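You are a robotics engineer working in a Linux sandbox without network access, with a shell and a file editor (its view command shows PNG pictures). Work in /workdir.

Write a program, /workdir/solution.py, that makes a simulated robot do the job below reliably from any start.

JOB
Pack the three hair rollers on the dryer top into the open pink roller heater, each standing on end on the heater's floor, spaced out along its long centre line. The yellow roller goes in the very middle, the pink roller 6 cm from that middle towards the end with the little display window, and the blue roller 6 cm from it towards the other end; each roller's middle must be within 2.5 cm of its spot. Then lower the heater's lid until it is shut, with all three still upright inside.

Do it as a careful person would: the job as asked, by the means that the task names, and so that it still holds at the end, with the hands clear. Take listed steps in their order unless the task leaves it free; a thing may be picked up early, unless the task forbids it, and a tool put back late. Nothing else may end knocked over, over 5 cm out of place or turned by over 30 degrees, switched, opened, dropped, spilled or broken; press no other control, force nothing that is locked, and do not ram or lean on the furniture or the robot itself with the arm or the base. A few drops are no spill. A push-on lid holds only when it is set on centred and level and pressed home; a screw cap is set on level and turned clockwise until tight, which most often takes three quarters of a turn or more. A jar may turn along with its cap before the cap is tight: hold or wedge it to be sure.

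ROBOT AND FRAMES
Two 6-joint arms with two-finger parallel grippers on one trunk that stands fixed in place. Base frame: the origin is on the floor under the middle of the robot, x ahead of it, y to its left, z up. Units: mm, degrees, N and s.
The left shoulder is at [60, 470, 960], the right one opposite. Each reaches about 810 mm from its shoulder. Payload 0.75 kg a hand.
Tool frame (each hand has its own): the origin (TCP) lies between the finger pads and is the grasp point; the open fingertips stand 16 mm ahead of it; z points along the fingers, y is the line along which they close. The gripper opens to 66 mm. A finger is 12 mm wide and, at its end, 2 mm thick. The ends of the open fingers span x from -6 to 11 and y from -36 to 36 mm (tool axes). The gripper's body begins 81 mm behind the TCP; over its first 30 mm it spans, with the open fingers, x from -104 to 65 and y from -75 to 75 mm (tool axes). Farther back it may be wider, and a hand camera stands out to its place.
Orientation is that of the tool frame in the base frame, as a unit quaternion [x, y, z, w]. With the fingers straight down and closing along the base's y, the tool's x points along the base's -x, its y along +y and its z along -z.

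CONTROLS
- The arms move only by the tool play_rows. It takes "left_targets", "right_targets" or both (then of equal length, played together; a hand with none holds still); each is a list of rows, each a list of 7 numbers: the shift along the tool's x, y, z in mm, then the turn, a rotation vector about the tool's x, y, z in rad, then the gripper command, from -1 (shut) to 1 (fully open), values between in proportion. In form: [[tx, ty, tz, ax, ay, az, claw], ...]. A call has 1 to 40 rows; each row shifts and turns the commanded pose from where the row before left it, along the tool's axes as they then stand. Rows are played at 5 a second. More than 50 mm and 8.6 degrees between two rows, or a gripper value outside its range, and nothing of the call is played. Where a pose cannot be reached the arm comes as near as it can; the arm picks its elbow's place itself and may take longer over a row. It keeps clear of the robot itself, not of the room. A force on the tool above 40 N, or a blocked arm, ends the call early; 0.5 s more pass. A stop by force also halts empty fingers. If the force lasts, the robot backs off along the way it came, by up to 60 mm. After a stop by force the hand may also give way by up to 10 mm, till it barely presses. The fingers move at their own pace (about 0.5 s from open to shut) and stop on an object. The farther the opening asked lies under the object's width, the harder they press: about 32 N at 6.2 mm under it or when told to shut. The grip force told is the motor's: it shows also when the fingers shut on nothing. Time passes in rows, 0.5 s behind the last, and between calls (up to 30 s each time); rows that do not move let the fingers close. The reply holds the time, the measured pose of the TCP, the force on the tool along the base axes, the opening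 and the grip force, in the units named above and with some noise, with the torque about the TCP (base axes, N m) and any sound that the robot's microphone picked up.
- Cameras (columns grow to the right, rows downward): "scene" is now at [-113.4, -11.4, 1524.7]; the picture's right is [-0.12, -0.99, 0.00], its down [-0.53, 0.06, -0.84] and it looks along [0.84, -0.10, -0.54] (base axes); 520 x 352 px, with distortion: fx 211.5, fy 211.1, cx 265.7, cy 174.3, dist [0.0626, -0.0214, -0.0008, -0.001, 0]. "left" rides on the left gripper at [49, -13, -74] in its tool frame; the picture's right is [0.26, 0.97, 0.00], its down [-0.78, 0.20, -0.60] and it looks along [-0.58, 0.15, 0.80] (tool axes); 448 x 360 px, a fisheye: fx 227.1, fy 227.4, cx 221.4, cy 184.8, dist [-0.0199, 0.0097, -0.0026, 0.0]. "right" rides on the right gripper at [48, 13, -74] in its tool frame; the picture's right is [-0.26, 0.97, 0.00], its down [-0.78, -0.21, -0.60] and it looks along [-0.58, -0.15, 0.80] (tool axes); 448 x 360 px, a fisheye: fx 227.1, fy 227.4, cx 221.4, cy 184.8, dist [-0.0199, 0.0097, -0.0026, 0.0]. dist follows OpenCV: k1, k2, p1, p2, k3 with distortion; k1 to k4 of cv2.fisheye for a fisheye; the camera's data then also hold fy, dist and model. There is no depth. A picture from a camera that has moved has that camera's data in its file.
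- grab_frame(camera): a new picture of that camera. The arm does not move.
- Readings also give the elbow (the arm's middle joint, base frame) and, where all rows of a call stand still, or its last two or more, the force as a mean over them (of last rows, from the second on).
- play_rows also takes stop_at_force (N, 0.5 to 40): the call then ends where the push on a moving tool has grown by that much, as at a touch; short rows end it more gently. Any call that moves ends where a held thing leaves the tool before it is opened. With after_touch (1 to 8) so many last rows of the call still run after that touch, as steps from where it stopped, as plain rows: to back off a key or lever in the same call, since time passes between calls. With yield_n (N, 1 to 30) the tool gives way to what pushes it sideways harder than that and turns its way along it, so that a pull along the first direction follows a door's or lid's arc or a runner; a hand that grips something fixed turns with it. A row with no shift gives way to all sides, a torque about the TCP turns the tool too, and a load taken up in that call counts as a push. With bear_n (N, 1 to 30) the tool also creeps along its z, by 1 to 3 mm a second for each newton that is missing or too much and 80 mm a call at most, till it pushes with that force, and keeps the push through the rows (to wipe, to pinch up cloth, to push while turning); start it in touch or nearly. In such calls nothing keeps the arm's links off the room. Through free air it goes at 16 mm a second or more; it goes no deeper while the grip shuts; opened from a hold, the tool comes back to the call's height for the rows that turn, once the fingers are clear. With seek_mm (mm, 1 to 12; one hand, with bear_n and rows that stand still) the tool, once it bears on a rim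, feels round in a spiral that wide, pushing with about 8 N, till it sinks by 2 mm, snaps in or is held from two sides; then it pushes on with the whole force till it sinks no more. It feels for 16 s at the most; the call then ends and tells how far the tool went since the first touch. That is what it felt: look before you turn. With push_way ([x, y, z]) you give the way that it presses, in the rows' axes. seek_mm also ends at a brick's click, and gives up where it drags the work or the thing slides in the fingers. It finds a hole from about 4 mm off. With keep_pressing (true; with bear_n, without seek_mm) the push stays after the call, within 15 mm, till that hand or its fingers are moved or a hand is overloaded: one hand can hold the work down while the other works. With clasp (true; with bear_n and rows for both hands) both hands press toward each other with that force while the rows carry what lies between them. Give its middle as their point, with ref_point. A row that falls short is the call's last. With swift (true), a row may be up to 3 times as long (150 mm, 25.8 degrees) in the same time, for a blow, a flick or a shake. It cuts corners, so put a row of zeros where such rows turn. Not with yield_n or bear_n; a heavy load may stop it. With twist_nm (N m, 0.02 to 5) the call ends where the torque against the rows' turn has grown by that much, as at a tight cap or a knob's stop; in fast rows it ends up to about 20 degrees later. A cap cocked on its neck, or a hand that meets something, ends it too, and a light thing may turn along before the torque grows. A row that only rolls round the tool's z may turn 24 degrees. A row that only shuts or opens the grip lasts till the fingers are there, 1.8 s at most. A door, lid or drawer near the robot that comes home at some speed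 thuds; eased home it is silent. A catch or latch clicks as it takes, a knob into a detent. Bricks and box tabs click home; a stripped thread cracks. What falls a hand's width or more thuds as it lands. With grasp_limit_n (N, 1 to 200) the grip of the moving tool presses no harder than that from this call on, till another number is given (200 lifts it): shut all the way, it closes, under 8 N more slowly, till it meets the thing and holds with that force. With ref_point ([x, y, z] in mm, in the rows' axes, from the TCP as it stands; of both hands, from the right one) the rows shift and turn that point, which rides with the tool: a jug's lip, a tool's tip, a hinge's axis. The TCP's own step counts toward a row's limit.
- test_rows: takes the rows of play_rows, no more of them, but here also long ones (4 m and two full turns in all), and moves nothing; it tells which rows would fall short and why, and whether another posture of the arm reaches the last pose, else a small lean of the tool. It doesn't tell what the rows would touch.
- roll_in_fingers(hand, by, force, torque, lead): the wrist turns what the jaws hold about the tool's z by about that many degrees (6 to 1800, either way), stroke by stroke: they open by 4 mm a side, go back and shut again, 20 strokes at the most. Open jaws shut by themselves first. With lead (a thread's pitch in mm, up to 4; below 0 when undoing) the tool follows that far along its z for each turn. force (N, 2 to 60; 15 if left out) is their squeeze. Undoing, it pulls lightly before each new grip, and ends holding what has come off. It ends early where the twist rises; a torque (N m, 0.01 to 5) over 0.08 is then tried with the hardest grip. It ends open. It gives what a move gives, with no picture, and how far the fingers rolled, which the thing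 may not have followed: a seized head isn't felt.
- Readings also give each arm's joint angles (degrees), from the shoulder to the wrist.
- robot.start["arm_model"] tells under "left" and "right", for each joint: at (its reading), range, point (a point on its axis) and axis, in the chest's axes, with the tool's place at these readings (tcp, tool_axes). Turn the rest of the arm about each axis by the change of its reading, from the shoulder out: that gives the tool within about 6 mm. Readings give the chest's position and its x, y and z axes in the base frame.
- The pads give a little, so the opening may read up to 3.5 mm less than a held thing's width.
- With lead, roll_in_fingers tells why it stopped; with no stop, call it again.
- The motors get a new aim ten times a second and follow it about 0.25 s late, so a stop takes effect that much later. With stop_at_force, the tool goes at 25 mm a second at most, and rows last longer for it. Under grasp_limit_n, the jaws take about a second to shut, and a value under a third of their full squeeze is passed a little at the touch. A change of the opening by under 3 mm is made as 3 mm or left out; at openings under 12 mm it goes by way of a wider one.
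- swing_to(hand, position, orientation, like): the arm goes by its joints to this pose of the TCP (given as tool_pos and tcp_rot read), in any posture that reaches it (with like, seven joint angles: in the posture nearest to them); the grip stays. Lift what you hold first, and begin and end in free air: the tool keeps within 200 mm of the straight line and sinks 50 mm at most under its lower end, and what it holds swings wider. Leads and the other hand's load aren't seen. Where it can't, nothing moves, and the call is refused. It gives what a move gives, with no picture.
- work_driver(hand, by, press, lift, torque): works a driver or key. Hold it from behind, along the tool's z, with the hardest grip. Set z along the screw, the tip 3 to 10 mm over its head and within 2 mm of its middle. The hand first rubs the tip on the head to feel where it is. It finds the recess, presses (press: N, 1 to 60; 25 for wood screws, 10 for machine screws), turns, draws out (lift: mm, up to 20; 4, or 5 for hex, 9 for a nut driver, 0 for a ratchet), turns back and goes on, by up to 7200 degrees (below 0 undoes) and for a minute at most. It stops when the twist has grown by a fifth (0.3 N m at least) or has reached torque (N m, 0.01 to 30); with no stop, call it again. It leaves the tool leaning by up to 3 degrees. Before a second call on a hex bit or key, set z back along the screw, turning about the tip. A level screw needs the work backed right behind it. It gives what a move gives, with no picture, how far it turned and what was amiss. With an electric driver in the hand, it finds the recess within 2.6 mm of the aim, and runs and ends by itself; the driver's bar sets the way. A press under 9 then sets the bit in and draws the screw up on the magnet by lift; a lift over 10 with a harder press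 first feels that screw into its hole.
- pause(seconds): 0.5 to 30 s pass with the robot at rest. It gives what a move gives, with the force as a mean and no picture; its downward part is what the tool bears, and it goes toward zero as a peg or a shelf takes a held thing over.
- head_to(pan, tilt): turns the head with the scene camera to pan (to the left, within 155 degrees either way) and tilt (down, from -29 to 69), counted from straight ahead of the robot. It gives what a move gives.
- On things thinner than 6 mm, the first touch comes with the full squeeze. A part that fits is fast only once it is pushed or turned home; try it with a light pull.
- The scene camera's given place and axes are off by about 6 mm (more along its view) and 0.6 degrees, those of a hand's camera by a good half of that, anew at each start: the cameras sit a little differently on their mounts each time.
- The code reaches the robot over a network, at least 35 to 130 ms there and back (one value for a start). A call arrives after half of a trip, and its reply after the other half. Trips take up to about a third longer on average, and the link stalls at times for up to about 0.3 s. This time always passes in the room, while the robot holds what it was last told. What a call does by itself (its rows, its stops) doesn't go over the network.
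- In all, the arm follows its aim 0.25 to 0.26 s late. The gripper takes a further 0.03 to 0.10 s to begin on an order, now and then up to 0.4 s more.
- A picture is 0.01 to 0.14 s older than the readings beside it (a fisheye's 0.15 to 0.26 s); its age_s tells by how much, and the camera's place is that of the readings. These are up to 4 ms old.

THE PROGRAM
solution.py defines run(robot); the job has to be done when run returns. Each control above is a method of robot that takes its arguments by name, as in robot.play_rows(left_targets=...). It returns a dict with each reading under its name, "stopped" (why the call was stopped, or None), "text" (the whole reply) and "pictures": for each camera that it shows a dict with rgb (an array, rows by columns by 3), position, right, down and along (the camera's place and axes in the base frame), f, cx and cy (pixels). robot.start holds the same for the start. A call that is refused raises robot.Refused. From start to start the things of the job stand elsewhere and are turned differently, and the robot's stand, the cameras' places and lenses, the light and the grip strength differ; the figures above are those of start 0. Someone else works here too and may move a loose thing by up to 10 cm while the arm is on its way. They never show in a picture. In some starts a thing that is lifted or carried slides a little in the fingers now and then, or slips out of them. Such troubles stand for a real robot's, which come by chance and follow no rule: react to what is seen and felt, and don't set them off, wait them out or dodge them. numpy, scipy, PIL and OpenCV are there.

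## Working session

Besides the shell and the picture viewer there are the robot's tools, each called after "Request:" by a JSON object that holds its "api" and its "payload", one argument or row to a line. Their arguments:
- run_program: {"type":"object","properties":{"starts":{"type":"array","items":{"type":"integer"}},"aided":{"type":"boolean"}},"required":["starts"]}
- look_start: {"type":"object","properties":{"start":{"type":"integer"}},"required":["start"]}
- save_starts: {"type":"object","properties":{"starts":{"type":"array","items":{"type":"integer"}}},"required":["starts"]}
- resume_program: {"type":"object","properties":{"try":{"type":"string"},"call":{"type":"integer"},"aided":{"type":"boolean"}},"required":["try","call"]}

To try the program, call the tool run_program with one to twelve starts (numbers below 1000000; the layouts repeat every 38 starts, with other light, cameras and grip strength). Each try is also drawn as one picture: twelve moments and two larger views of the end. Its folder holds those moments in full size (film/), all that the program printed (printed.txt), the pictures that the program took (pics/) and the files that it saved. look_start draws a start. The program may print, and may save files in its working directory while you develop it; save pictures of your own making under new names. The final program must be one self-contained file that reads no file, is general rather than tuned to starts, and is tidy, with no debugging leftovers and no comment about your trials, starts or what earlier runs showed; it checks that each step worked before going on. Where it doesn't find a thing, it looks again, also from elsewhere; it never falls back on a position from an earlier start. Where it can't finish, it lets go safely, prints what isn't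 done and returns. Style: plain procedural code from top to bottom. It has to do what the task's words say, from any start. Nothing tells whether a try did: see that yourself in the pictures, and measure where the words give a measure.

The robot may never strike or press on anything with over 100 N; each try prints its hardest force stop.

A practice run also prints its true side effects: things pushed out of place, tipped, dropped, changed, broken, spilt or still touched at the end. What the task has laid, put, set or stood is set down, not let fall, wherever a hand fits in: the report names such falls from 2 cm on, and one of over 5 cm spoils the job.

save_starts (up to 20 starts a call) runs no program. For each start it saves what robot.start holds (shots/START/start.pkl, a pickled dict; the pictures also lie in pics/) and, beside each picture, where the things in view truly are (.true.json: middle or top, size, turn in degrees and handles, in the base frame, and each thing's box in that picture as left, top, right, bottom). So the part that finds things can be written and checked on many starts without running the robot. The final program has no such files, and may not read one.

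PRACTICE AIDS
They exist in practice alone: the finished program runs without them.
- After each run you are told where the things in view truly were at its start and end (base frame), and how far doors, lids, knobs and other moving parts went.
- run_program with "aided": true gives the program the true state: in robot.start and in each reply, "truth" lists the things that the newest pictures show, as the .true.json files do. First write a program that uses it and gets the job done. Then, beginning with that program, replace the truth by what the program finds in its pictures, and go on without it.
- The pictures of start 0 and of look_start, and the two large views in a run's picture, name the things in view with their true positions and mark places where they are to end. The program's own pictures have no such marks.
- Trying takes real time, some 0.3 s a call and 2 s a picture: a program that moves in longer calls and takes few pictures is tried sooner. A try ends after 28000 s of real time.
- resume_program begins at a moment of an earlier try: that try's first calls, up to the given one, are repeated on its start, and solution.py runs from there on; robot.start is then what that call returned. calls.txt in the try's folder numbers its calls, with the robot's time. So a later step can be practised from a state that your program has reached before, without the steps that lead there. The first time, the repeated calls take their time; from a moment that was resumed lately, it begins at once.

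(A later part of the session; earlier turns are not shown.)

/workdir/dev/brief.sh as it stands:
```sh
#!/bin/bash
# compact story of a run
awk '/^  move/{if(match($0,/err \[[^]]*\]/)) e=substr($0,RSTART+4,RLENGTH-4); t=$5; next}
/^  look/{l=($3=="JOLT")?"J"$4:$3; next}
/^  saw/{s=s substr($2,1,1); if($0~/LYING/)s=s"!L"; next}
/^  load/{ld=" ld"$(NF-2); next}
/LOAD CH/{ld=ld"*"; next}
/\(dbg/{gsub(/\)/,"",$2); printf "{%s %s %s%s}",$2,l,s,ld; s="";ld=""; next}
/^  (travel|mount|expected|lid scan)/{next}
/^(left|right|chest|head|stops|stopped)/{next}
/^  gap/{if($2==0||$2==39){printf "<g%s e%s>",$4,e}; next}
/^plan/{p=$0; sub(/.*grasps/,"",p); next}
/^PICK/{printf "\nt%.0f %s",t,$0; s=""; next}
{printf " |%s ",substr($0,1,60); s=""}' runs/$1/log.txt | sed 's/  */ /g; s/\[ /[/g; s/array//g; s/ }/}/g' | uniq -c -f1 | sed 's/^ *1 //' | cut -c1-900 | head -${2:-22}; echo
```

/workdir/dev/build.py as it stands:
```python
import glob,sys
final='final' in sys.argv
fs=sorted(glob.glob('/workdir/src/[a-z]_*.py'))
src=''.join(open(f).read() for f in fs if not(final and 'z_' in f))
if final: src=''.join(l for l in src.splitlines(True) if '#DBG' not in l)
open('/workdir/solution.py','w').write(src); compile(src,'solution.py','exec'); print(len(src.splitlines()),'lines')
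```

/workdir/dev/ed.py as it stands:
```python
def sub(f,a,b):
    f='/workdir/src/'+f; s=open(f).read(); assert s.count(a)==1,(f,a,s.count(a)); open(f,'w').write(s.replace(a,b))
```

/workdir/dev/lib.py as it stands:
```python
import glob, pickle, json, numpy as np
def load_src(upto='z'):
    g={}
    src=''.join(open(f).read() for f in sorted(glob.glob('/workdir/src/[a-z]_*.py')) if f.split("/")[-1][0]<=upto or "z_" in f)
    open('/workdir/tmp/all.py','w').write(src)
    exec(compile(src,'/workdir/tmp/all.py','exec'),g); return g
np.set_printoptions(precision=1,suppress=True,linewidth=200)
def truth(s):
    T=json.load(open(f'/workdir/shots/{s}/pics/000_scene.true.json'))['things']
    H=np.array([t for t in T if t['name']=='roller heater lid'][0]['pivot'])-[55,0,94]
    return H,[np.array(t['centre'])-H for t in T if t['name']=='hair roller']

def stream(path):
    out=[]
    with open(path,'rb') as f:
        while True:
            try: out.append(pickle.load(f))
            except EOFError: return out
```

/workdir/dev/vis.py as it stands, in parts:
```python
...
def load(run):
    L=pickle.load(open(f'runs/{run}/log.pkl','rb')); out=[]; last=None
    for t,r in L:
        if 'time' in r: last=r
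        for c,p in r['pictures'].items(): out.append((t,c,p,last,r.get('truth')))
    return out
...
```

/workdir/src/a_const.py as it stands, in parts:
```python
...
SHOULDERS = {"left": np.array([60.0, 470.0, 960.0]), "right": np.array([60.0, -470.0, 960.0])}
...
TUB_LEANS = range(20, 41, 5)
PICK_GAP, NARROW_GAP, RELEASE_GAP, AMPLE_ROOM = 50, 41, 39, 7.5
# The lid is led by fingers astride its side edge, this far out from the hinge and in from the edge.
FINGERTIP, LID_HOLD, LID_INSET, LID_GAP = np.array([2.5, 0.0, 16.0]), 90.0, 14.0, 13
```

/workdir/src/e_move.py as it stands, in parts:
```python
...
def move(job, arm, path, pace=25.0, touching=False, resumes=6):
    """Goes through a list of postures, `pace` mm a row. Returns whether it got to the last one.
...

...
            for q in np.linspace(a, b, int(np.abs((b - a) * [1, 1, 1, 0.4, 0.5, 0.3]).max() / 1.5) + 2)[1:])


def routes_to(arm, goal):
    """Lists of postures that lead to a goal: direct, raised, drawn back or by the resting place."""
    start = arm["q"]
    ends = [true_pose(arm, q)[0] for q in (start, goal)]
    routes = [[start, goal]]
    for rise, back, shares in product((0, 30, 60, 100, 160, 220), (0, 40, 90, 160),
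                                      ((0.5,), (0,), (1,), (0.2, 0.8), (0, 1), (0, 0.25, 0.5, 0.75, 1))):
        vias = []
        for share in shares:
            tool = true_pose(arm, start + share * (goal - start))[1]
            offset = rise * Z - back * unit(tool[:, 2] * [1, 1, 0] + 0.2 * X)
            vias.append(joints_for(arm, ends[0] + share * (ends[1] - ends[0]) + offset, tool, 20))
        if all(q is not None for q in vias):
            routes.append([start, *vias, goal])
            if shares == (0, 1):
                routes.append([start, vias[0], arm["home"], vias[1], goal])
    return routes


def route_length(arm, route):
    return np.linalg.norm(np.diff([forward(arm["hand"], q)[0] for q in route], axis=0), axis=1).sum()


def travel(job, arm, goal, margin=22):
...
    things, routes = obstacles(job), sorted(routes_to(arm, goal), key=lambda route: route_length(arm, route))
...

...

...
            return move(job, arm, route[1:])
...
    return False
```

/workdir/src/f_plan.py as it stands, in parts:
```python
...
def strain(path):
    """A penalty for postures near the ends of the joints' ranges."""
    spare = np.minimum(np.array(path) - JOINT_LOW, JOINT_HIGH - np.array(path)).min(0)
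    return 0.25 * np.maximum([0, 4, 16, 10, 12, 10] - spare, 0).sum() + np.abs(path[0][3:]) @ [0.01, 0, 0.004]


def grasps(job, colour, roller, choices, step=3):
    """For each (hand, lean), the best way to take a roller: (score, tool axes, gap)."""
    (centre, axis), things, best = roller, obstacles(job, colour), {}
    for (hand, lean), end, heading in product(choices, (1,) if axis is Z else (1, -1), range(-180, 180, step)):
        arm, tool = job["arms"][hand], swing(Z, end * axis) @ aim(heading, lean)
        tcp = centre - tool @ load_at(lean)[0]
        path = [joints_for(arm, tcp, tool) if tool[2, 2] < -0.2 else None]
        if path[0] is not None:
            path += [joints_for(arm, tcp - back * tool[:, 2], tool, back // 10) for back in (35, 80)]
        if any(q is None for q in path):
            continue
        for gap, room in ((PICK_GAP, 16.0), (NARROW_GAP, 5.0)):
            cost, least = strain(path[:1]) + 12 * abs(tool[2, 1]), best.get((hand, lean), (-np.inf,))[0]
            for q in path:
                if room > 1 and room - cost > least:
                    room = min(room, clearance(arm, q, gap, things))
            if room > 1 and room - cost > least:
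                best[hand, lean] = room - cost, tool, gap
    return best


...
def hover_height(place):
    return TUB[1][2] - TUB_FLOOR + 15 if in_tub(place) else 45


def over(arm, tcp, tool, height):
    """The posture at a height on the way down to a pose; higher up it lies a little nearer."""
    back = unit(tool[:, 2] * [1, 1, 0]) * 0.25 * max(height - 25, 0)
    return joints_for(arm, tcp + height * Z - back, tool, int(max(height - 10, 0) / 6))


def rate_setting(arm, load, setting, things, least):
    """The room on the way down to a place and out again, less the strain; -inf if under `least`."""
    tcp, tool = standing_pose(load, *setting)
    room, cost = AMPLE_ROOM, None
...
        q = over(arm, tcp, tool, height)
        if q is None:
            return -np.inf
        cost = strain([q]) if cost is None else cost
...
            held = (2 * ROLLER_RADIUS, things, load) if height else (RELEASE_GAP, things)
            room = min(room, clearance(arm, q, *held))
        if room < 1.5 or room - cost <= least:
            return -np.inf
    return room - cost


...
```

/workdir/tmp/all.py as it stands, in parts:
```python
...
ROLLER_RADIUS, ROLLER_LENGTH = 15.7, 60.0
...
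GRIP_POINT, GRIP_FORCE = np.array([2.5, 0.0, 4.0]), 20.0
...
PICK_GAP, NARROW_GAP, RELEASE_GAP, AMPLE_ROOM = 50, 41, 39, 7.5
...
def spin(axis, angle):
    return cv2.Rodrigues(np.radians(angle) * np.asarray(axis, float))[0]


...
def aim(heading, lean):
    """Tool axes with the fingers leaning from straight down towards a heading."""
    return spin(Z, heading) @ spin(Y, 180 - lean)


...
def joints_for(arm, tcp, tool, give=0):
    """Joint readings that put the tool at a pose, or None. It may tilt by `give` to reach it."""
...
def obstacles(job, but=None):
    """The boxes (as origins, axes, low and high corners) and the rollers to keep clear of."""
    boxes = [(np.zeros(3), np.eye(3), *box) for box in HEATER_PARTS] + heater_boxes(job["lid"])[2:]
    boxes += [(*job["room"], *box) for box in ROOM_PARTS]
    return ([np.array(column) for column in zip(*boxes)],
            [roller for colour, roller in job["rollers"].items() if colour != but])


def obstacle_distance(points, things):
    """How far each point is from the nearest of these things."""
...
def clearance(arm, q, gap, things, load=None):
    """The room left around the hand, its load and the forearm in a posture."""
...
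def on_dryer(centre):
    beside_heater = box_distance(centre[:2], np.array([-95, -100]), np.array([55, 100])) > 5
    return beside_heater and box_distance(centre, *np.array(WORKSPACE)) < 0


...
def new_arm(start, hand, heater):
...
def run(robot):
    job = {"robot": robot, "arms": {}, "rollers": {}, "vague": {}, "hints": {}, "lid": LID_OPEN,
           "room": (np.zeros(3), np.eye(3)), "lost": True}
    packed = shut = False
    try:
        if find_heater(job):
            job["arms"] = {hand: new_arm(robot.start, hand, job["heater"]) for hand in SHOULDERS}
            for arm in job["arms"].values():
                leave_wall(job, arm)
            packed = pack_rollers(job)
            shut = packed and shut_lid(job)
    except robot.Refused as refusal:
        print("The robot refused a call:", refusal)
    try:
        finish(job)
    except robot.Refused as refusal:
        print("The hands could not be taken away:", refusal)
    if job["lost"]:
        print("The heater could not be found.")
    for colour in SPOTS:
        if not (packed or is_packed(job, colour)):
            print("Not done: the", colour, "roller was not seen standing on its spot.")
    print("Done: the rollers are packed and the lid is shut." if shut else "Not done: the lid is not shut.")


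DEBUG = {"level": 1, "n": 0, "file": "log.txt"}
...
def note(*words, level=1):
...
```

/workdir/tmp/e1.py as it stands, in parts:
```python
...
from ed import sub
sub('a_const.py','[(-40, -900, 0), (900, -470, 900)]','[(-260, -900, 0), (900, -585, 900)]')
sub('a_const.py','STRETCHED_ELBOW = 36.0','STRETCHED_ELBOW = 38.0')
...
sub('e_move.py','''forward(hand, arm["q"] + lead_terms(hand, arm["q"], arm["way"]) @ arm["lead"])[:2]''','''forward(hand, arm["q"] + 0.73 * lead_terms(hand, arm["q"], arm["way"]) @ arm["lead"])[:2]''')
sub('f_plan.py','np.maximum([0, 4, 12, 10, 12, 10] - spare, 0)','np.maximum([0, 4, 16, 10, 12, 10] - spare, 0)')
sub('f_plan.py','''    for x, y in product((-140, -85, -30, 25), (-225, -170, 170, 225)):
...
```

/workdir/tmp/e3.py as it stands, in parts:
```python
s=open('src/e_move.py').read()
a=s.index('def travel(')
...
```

```bash
cd /workdir && cat > tmp/e4.py <<'E'
import sys; sys.path.insert(0,'dev')
from ed import sub
s=open('src/e_move.py').read()
a=s.index('def is_clear('); b=s.index('def routes_to(')
s=s[:a]+'''def postures_along(route):
    return (q for a, b in zip(route, route[1:])
            for q in np.linspace(a, b, int(np.abs((b - a) * [1, 1, 1, 0.4, 0.5, 0.3]).max() / 1.5) + 2)[1:])


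'''+s[b:]
a=s.index('def travel(')
s=s[:a]+'''def travel(job, arm, goal, margin=22):
    """Goes to a posture by the shortest route that keeps a margin; near a tight end, less will do."""
    things, routes = obstacles(job), sorted(routes_to(arm, goal), key=lambda route: route_length(arm, route))
    ends = [(q, clearance(arm, q, arm["gap"], things, arm["load"])) for q in (arm["q"], goal)]

    def is_clear(q, ample, slack, growth):
        enough = min(ample, *(room - slack + growth * route_length(arm, [end, q]) for end, room in ends))
        return clearance(arm, q, arm["gap"], things, arm["load"]) >= enough

    for demand, route in product(((margin, 2, 0.15), (margin / 2, 3, 0.05), (margin / 3, 4, 0)), routes):
        if all(is_clear(q, *demand) for q in postures_along(route)):
            note("  travel", len(route) - 2, "vias, demand", demand)  #DBG
            return move(job, arm, route[1:])
    note("  NO ROUTE", ends)  #DBG
    return False
'''
open('src/e_move.py','w').write(s)
sub('f_plan.py','''    room, cost = AMPLE_ROOM, None
    for height in (0, 20, 45, 70, hover_height(setting[0])):
        q = over(arm, tcp, tool, height)
        if q is None:
            return -np.inf
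        cost = strain([q]) if cost is None else cost
        if room - cost > least:
            held = (2 * ROLLER_RADIUS, things, load) if height else (RELEASE_GAP, things)
            room = min(room, clearance(arm, q, *held))
        if room < 1.5 or room - cost <= least:
            return -np.inf
    return room - cost
''','''    room, cost = AMPLE_ROOM, None
    for height in (0, 15, 45, 70, hover_height(setting[0]), -3):
        q = over(arm, tcp, tool, height)
        if q is None:
            return -np.inf
        cost = strain([q]) if cost is None else cost
        if room - cost > least and height >= 0:
            held = (2 * ROLLER_RADIUS, things, load) if height else (RELEASE_GAP, things)
            room = min(room, clearance(arm, q, *held))
        if room < 1.5 or room - cost <= least:
            return -np.inf
    return room - cost
''')
E
python3 tmp/e4.py; export OMP_NUM_THREADS=1; (python3 dev/t22.py $(seq 0 2 37) > tmp/a.txt 2>&1 &  python3 dev/t22.py $(seq 1 2 37) > tmp/b.txt 2>&1; wait); cat tmp/a.txt tmp/b.txt | sort -n | sed 's/Done: the rollers are/OK/' | cut -c1-170
```

```text
0 p:r35 >(5,52)e17 b:r25 >(0,-52)e31 y:r70 >(25,-170)e17 y:r25 >(0,0)e16 OK  lid e39 31 looks 14s
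1 p:r35 >(5,52)e19 b:r25 >(0,-52)e31 y:r70 >(25,-170)e17 y:r25 >(0,0)e16 OK  lid e39 31 looks 14s
2 p:l20 >(-85,170)e18 p:r30 >(0,52)e17 b:r25 >(0,-52)e31 y:r35 >(0,0)e28 OK  lid e39 32 looks 16s
3 p:l25 >(0,52)e16 b:r20 >(-145,-170)e30 b:l35 >(10,-56)e16 y:r75 >(-145,-85)e27 y:l30 >(0,-4)e17 OK  lid e40 39 looks 23s
4 p:r35 >(5,52)e16 b:r25 >(0,-52)e31 y:r35 >(0,0)e37 OK  lid e39 24 looks 8s
5 p:l30 >(-85,170)e18 p:r30 >(0,52)e17 b:r25 >(0,-52)e31 y:r70 >(25,-170)e17 y:r25 >(0,0)e16 OK  lid e39 39 looks 22s
6 p:l25 >(0,52)e16 b:r20 >(-145,-170)e50 b:l35 >(10,-56)e16 y:r75 >(-145,-85)e27 y:l30 >(0,-4)e17 OK  lid e40 39 looks 24s
7 p:l25 >(0,52)e21 b:r20 >(-85,-170)e23 b:l40 >(10,-56)e16 y:r50 >(-145,-170)e24 y:l35 >(0,-4)e17 OK  lid e40 38 looks 26s
8 p:l25 >(0,52)e21 b:r20 >(-145,-170)e26 b:l35 >(10,-56)e16 y:r35 >(-145,-170)e36 y:l35 >(0,-4)e17 OK  lid e40 38 looks 27s
9 p:l25 >(0,52)e21 b:r30 >(0,-49)e16 y:r70 >(-145,-85)e16 y:l25 >(5,0)e18 OK  lid e40 33 looks 21s
10 p:l25 >(0,52)e18 b:r40n >(0,-49)e17 y:r40 >(-145,-85)e33 y:l25 >(5,0)e18 OK  lid e40 32 looks 19s
11 p:l25 >(0,52)e21 b:l35 >(10,-56)e16 y:r25 >(-145,-170)e26 y:l35 >(0,-4)e17 OK  lid e40 32 looks 18s
12 p:l25 >(0,52)e21 b:l35 >(10,-56)e16 y:r50 >(-145,-85)e16 y:l30 >(0,-4)e17 OK  lid e40 32 looks 19s
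13 p:r30 >(0,52)e17 b:r25 >(0,-52)e17 y:r25 >(0,0)e17 OK  lid e39 24 looks 8s
14 p:l30 >(0,52)e16 b:r30 >(5,-52)e17 y:r40 >(0,0)e18 OK  lid e34 26 looks 12s
15 p:r30 >(0,52)e17 b:r25 >(0,-52)e31 y:r35 >(0,0)e21 OK  lid e39 24 looks 8s
16 p:l25 >(0,52)e21 b:l40 >(10,-56)e16 y:r20 >(-145,-170)e26 y:l35 >(0,-4)e17 OK  lid e40 32 looks 19s
17 p:l20 >(-85,170)e18 p:r30 >(0,52)e17 b:r25 >(0,-52)e17 y:r25 >(0,0)e17 OK  lid e39 32 looks 17s
18 p:r35 >(5,52)e19 b:r25 >(0,-52)e31 y:r25 >(0,0)e17 OK  lid e39 24 looks 9s
19 p:l25 >(0,52)e17 b:r20 >(-145,-170)e80 b:l35 >(10,-56)e16 y:r65 >(-145,-85)e16 y:l30 >(0,-4)e17 OK  lid e37 38 looks 24s
20 p:r25 >(0,52)e37 b:r25 >(0,-52)e52 y:r60 >(25,-170)e29 y:r25 >(0,0)e46 OK  lid e44 31 looks 16s
21 p:l30 >(0,52)e16 b:r30 >(5,-52)e17 y:r70 >(25,-170)e16 y:r40 >(0,0)e19 OK  lid e34 33 looks 16s
22 p:l25 >(0,52)e21 b:r30 >(0,-49)e16 y:r55 >(-145,-85)e17 y:l25 >(5,0)e18 OK  lid e40 32 looks 23s
23 p:l35n >(5,52)e19 b:r20 >(-85,-170)e46 b:l40 >(10,-56)e16 y:r40 >(-145,-85)e26 y:l30 >(0,-4)e17 OK  lid e40 41 looks 27s
24 p:l25 >(0,52)e21 b:r20 >(-145,-170)e48 b:l35 >(10,-56)e16 y:r50 >(-145,-85)e16 y:l30 >(0,-4)e17 OK  lid e40 38 looks 24s
25 p:l30 >(0,52)e16 b:r30 >(5,-52)e17 y:r70 >(25,-170)e16 y:r40 >(0,0)e19 OK  lid e41 33 looks 17s
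26 p:l25 >(0,52)e18 b:r20 >(-85,-170)e26 b:l40 >(10,-56)e16 y:r35 >(-145,-170)e23 y:l35 >(0,-4)e17 OK  lid e40 38 looks 25s
27 p:l25 >(0,52)e21 b:r20 >(-85,-170)e32 b:l40 >(10,-56)e16 y:r75 >(-145,-85)e27 y:l30 >(0,-4)e17 OK  lid e40 39 looks 23s
28 p:l25 >(0,52)e18 b:r20 >(-145,-170)e26 b:l35 >(10,-56)e16 y:r50 >(-145,-170)e25 y:l35 >(0,-4)e17 OK  lid e40 38 looks 26s
29 p:l30 >(0,52)e16 b:r30 >(5,-52)e17 y:r40 >(0,0)e19 OK  lid e41 26 looks 12s
30 p:l25 >(0,52)e18 b:l35 >(10,-56)e16 y:r40 >(-145,-85)e26 y:l30 >(0,-4)e17 OK  lid e40 32 looks 19s
31 p:l25 >(0,52)e21 b:l35 >(10,-56)e16 y:r20 >(-145,-170)e26 y:l35 >(0,-4)e17 OK  lid e40 32 looks 19s
32 p:r30 >(0,52)e16 b:r25 >(0,-52)e31 y:r75n [c8] >(25,-170)e16 y:r25 >(0,0)e16 OK  lid e39 31 looks 14s
33 p:r35 >(5,52)e16 b:r25 >(0,-52)e31 y:r70 >(25,-170)e17 y:r25 >(0,0)e16 OK  lid e39 31 looks 14s
34 p:l20 >(-85,170)e18 p:r30 >(0,52)e17 b:r25 >(0,-52)e25 y:r35 >(0,0)e25 OK  lid e39 32 looks 15s
35 p:l30 >(0,52)e16 b:r30 >(5,-52)e17 y:r40 >(0,0)e19 OK  lid e34 26 looks 11s
36 p:l25 >(0,52)e21 b:l40 >(10,-56)e16 y:r60 >(-145,-85)e17 y:l30 >(0,-4)e17 OK  lid e40 32 looks 15s
37 p:l30 >(0,52)e16 b:r30 >(5,-52)e17 y:r40 >(0,0)e19 OK  lid e41 26 looks 11s
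```

```bash
cd /workdir && python3 dev/build.py
```

```text
1487 lines
```

Request:
{"api": "run_program", "payload": {
  "starts": [47,0,3,23,32,10]
}}

```text
start 47: the program ran to its end; ended at 323 s after 131 calls; force stops 3, the hardest at 40 N; side effects: none; picture: runs/015_start47/film.png
truly, at the start (base frame, mm): hair roller middle [430.0, 190.0, 945.0], turned -86.0 degrees; hair roller middle [531.0, -125.0, 945.0], turned 30.0 degrees; roller heater lid middle [556.0, 40.0, 1067.0], turned to 100.0 degrees (shut 0.0, open 100.0); lip balm middle [600.0, 220.0, 948.0], turned -90.0 degrees
truly, at the end (base frame, mm): hair roller middle [493.0, 92.0, 961.0], turned -33.0 degrees; roller heater lid middle [486.0, 40.0, 1010.0], turned to -0.0 degrees (shut 0.0, open 100.0); lip balm middle [600.0, 220.0, 948.0], turned -90.0 degrees
truly, parts that move: roller heater lid turns from 0 (shut) to 100 (open) degrees: 100 at the start, -0 to 100 on the way, -0 at the end; roller heater start button slides from 0 (shut) to 3 (open) mm: -0 at the start, -0 to -0 on the way, -0 at the end; dryer lint screen slides from 0 (shut) to 200 (open) mm: -0 at the start, -0 to -0 on the way, -0 at the end; dryer heat dial turns from 0 (shut) to 110 (open) degrees: 110 at the start, 110 to 110 on the way, 110 at the end; dryer start button slides from 0 (shut) to 3 (open) mm: -0 at the start, -0 to -0 on the way, -0 at the end; dryer cycle dial turns from 0 (shut) to 240 (open) degrees: 0 at the start, 0 to 0 on the way, 0 at the end; dryer door turns from 0 (shut) to 88 (open) degrees: -0 at the start, -0 to -0 on the way, -0 at the end
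Done: the rollers are packed and the lid is shut.

start 0: the program ran to its end; ended at 261 s after 113 calls; force stops 3, the hardest at 40 N; side effects: none; picture: runs/015_start0/film.png
truly, at the start (base frame, mm): hair roller middle [421.0, 104.0, 945.0], turned 24.0 degrees; hair roller middle [414.0, -295.0, 945.0], turned -48.0 degrees; roller heater lid middle [606.0, -110.0, 1067.0], turned to 100.0 degrees (shut 0.0, open 100.0); roller heater start button middle [464.0, -185.0, 955.0], slid to -0.0 (shut 0.0, open 3.0); washer lid middle [620.0, 602.0, 910.0], turned to -0.0 degrees (shut 0.0, open 100.0)
truly, at the end (base frame, mm): hair roller middle [545.0, -58.0, 961.0], turned -24.0 degrees; roller heater lid middle [536.0, -110.0, 1010.0], turned to -0.0 degrees (shut 0.0, open 100.0); roller heater start button middle [464.0, -185.0, 955.0], slid to -0.0 (shut 0.0, open 3.0); washer lid middle [620.0, 602.0, 910.0], turned to -0.0 degrees (shut 0.0, open 100.0)
truly, parts that move: roller heater lid turns from 0 (shut) to 100 (open) degrees: 100 at the start, -0 to 100 on the way, -0 at the end; roller heater start button slides from 0 (shut) to 3 (open) mm: -0 at the start, -0 to -0 on the way, -0 at the end; washer lid turns from 0 (shut) to 100 (open) degrees: -0 at the start, -0 to -0 on the way, -0 at the end; dryer lint screen slides from 0 (shut) to 200 (open) mm: -0 at the start, -0 to -0 on the way, -0 at the end; dryer heat dial turns from 0 (shut) to 110 (open) degrees: 110 at the start, 110 to 110 on the way, 110 at the end; dryer start button slides from 0 (shut) to 3 (open) mm: -0 at the start, -0 to -0 on the way, -0 at the end; dryer cycle dial turns from 0 (shut) to 240 (open) degrees: 0 at the start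, 0 to 0 on the way, 0 at the end; dryer door turns from 0 (shut) to 88 (open) degrees: -0 at the start, -0 to -0 on the way, -0 at the end
Done: the rollers are packed and the lid is shut.

start 3: the program ran to its end; ended at 326 s after 137 calls; force stops 0; side effects: none; picture: runs/015_start3/film.png
truly, at the start (base frame, mm): hair roller middle [508.0, 209.0, 945.0], turned 57.0 degrees; hair roller middle [393.0, -153.0, 945.0], turned -177.0 degrees; roller heater lid middle [556.0, 40.0, 1067.0], turned to 100.0 degrees (shut 0.0, open 100.0); lip balm middle [600.0, 220.0, 948.0], turned -90.0 degrees
truly, at the end (base frame, mm): hair roller middle [493.0, 91.0, 961.0], turned 99.0 degrees; hair roller middle [497.0, 36.0, 961.0], turned -3.0 degrees; hair roller middle [500.0, -12.0, 961.0], turned -122.0 degrees; roller heater lid middle [486.0, 40.0, 1010.0], turned to -0.0 degrees (shut 0.0, open 100.0); roller heater start button middle [414.0, -35.0, 955.0], slid to -0.0 (shut 0.0, open 3.0); lip balm middle [600.0, 220.0, 948.0], turned -90.0 degrees
truly, parts that move: roller heater lid turns from 0 (shut) to 100 (open) degrees: 100 at the start, -0 to 100 on the way, -0 at the end; roller heater start button slides from 0 (shut) to 3 (open) mm: -0 at the start, -0 to -0 on the way, -0 at the end; dryer cycle dial turns from 0 (shut) to 240 (open) degrees: 0 at the start, 0 to 0 on the way, 0 at the end; dryer heat dial turns from 0 (shut) to 110 (open) degrees: 110 at the start, 110 to 110 on the way, 110 at the end; washer start button slides from 0 (shut) to 3 (open) mm: -0 at the start, -0 to -0 on the way, -0 at the end; dryer lint screen slides from 0 (shut) to 200 (open) mm: -0 at the start, -0 to -0 on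 the way, -0 at the end; dryer door turns from 0 (shut) to 88 (open) degrees: -0 at the start, -0 to -0 on the way, -0 at the end; dryer start button slides from 0 (shut) to 3 (open) mm: -0 at the start, -0 to -0 on the way, -0 at the end
Done: the rollers are packed and the lid is shut.

start 23: the program ran to its end; ended at 349 s after 139 calls; force stops 0; side effects: none; picture: runs/015_start23/film.png
truly, at the start (base frame, mm): hair roller middle [601.0, 144.0, 945.0], turned 10.0 degrees; hair roller middle [628.0, -100.0, 945.0], turned 26.0 degrees; hair roller middle [527.0, -138.0, 945.0], turned 105.0 degrees; roller heater lid middle [556.0, 40.0, 1067.0], turned to 100.0 degrees (shut 0.0, open 100.0); lip balm middle [600.0, 220.0, 948.0], turned -90.0 degrees
truly, at the end (base frame, mm): hair roller middle [496.0, 91.0, 961.0], turned 91.0 degrees; roller heater lid middle [486.0, 40.0, 1010.0], turned to -0.0 degrees (shut 0.0, open 100.0); roller heater start button middle [414.0, -35.0, 955.0], slid to -0.0 (shut 0.0, open 3.0); lip balm middle [600.0, 220.0, 948.0], turned -90.0 degrees
truly, parts that move: roller heater lid turns from 0 (shut) to 100 (open) degrees: 100 at the start, -0 to 100 on the way, -0 at the end; roller heater start button slides from 0 (shut) to 3 (open) mm: -0 at the start, -0 to -0 on the way, -0 at the end; dryer lint screen slides from 0 (shut) to 200 (open) mm: -0 at the start, -0 to -0 on the way, -0 at the end; dryer heat dial turns from 0 (shut) to 110 (open) degrees: 110 at the start, 110 to 110 on the way, 110 at the end; dryer start button slides from 0 (shut) to 3 (open) mm: -0 at the start, -0 to -0 on the way, -0 at the end; dryer cycle dial turns from 0 (shut) to 240 (open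) degrees: 0 at the start, 0 to 0 on the way, 0 at the end; dryer door turns from 0 (shut) to 88 (open) degrees: -0 at the start, -0 to -0 on the way, -0 at the end
Done: the rollers are packed and the lid is shut.

start 32: the program ran to its end; ended at 144 s after 65 calls; force stops 2, the hardest at 40 N; side effects: none; picture: runs/015_start32/film.png
truly, at the start (base frame, mm): hair roller middle [447.0, 50.0, 945.0], turned 76.0 degrees; hair roller middle [647.0, -162.0, 945.0], turned -96.0 degrees; hair roller middle [449.0, -308.0, 945.0], turned 90.0 degrees; roller heater lid middle [606.0, -110.0, 1067.0], turned to 100.0 degrees (shut 0.0, open 100.0); washer lid middle [620.0, 602.0, 910.0], turned to -0.0 degrees (shut 0.0, open 100.0)
truly, at the end (base frame, mm): hair roller middle [547.0, -58.0, 961.0], turned 48.0 degrees; hair roller middle [647.0, -162.0, 945.0], turned -96.0 degrees; hair roller middle [542.0, -161.0, 961.0], turned 60.0 degrees; roller heater lid middle [606.0, -110.0, 1067.0], turned to 100.0 degrees (shut 0.0, open 100.0); roller heater start button middle [464.0, -185.0, 955.0], slid to -0.0 (shut 0.0, open 3.0); washer lid middle [620.0, 602.0, 910.0], turned to -0.0 degrees (shut 0.0, open 100.0)
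truly, parts that move: roller heater lid turns from 0 (shut) to 100 (open) degrees: 100 at the start, 100 to 100 on the way, 100 at the end; washer lid turns from 0 (shut) to 100 (open) degrees: -0 at the start, -0 to -0 on the way, -0 at the end; roller heater start button slides from 0 (shut) to 3 (open) mm: -0 at the start, -0 to -0 on the way, -0 at the end; dryer lint screen slides from 0 (shut) to 200 (open) mm: -0 at the start, -0 to -0 on the way, -0 at the end; dryer heat dial turns from 0 (shut) to 110 (open) degrees: 110 at the start, 110 to 110 on the way, 110 at the end; dryer start button slides from 0 (shut) to 3 (open) mm: -0 at the start, -0 to -0 on the way, -0 at the end; dryer cycle dial turns from 0 (shut) to 240 (open) degrees: 0 at the start, 0 to 0 on the way, 0 at the end
Not done: the yellow roller was not seen standing on its spot.
Not done: the lid is not shut.

start 10: the program ran to its end; ended at 362 s after 145 calls; force stops 0; side effects: none; picture: runs/015_start10/film.png
truly, at the start (base frame, mm): hair roller middle [506.0, 170.0, 945.0], turned 98.0 degrees; hair roller middle [639.0, -122.0, 945.0], turned -36.0 degrees; roller heater lid middle [556.0, 40.0, 1067.0], turned to 100.0 degrees (shut 0.0, open 100.0); lip balm middle [600.0, 220.0, 948.0], turned -90.0 degrees
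truly, at the end (base frame, mm): hair roller middle [493.0, 91.0, 961.0], turned 116.0 degrees; roller heater lid middle [487.0, 40.0, 1010.0], turned to -0.0 degrees (shut 0.0, open 100.0); roller heater start button middle [414.0, -35.0, 955.0], slid to -0.0 (shut 0.0, open 3.0); lip balm middle [600.0, 220.0, 948.0], turned -90.0 degrees
truly, parts that move: roller heater lid turns from 0 (shut) to 100 (open) degrees: 100 at the start, -0 to 100 on the way, -0 at the end; roller heater start button slides from 0 (shut) to 3 (open) mm: -0 at the start, -0 to -0 on the way, -0 at the end; dryer lint screen slides from 0 (shut) to 200 (open) mm: -0 at the start, -0 to -0 on the way, -0 at the end; dryer heat dial turns from 0 (shut) to 110 (open) degrees: 110 at the start, 110 to 110 on the way, 110 at the end; dryer start button slides from 0 (shut) to 3 (open) mm: -0 at the start, -0 to -0 on the way, -0 at the end; dryer cycle dial turns from 0 (shut) to 240 (open) degrees: 0 at the start, 0 to 0 on the way, 0 at the end; washer start button slides from 0 (shut) to 3 (open) mm: -0 at the start, -0 to -0 on the way, -0 at the end; dryer door turns from 0 (shut) to 88 (open) degrees: -0 at the start, -0 to -0 on the way, -0 at the end
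Done: the rollers are packed and the lid is shut.
```

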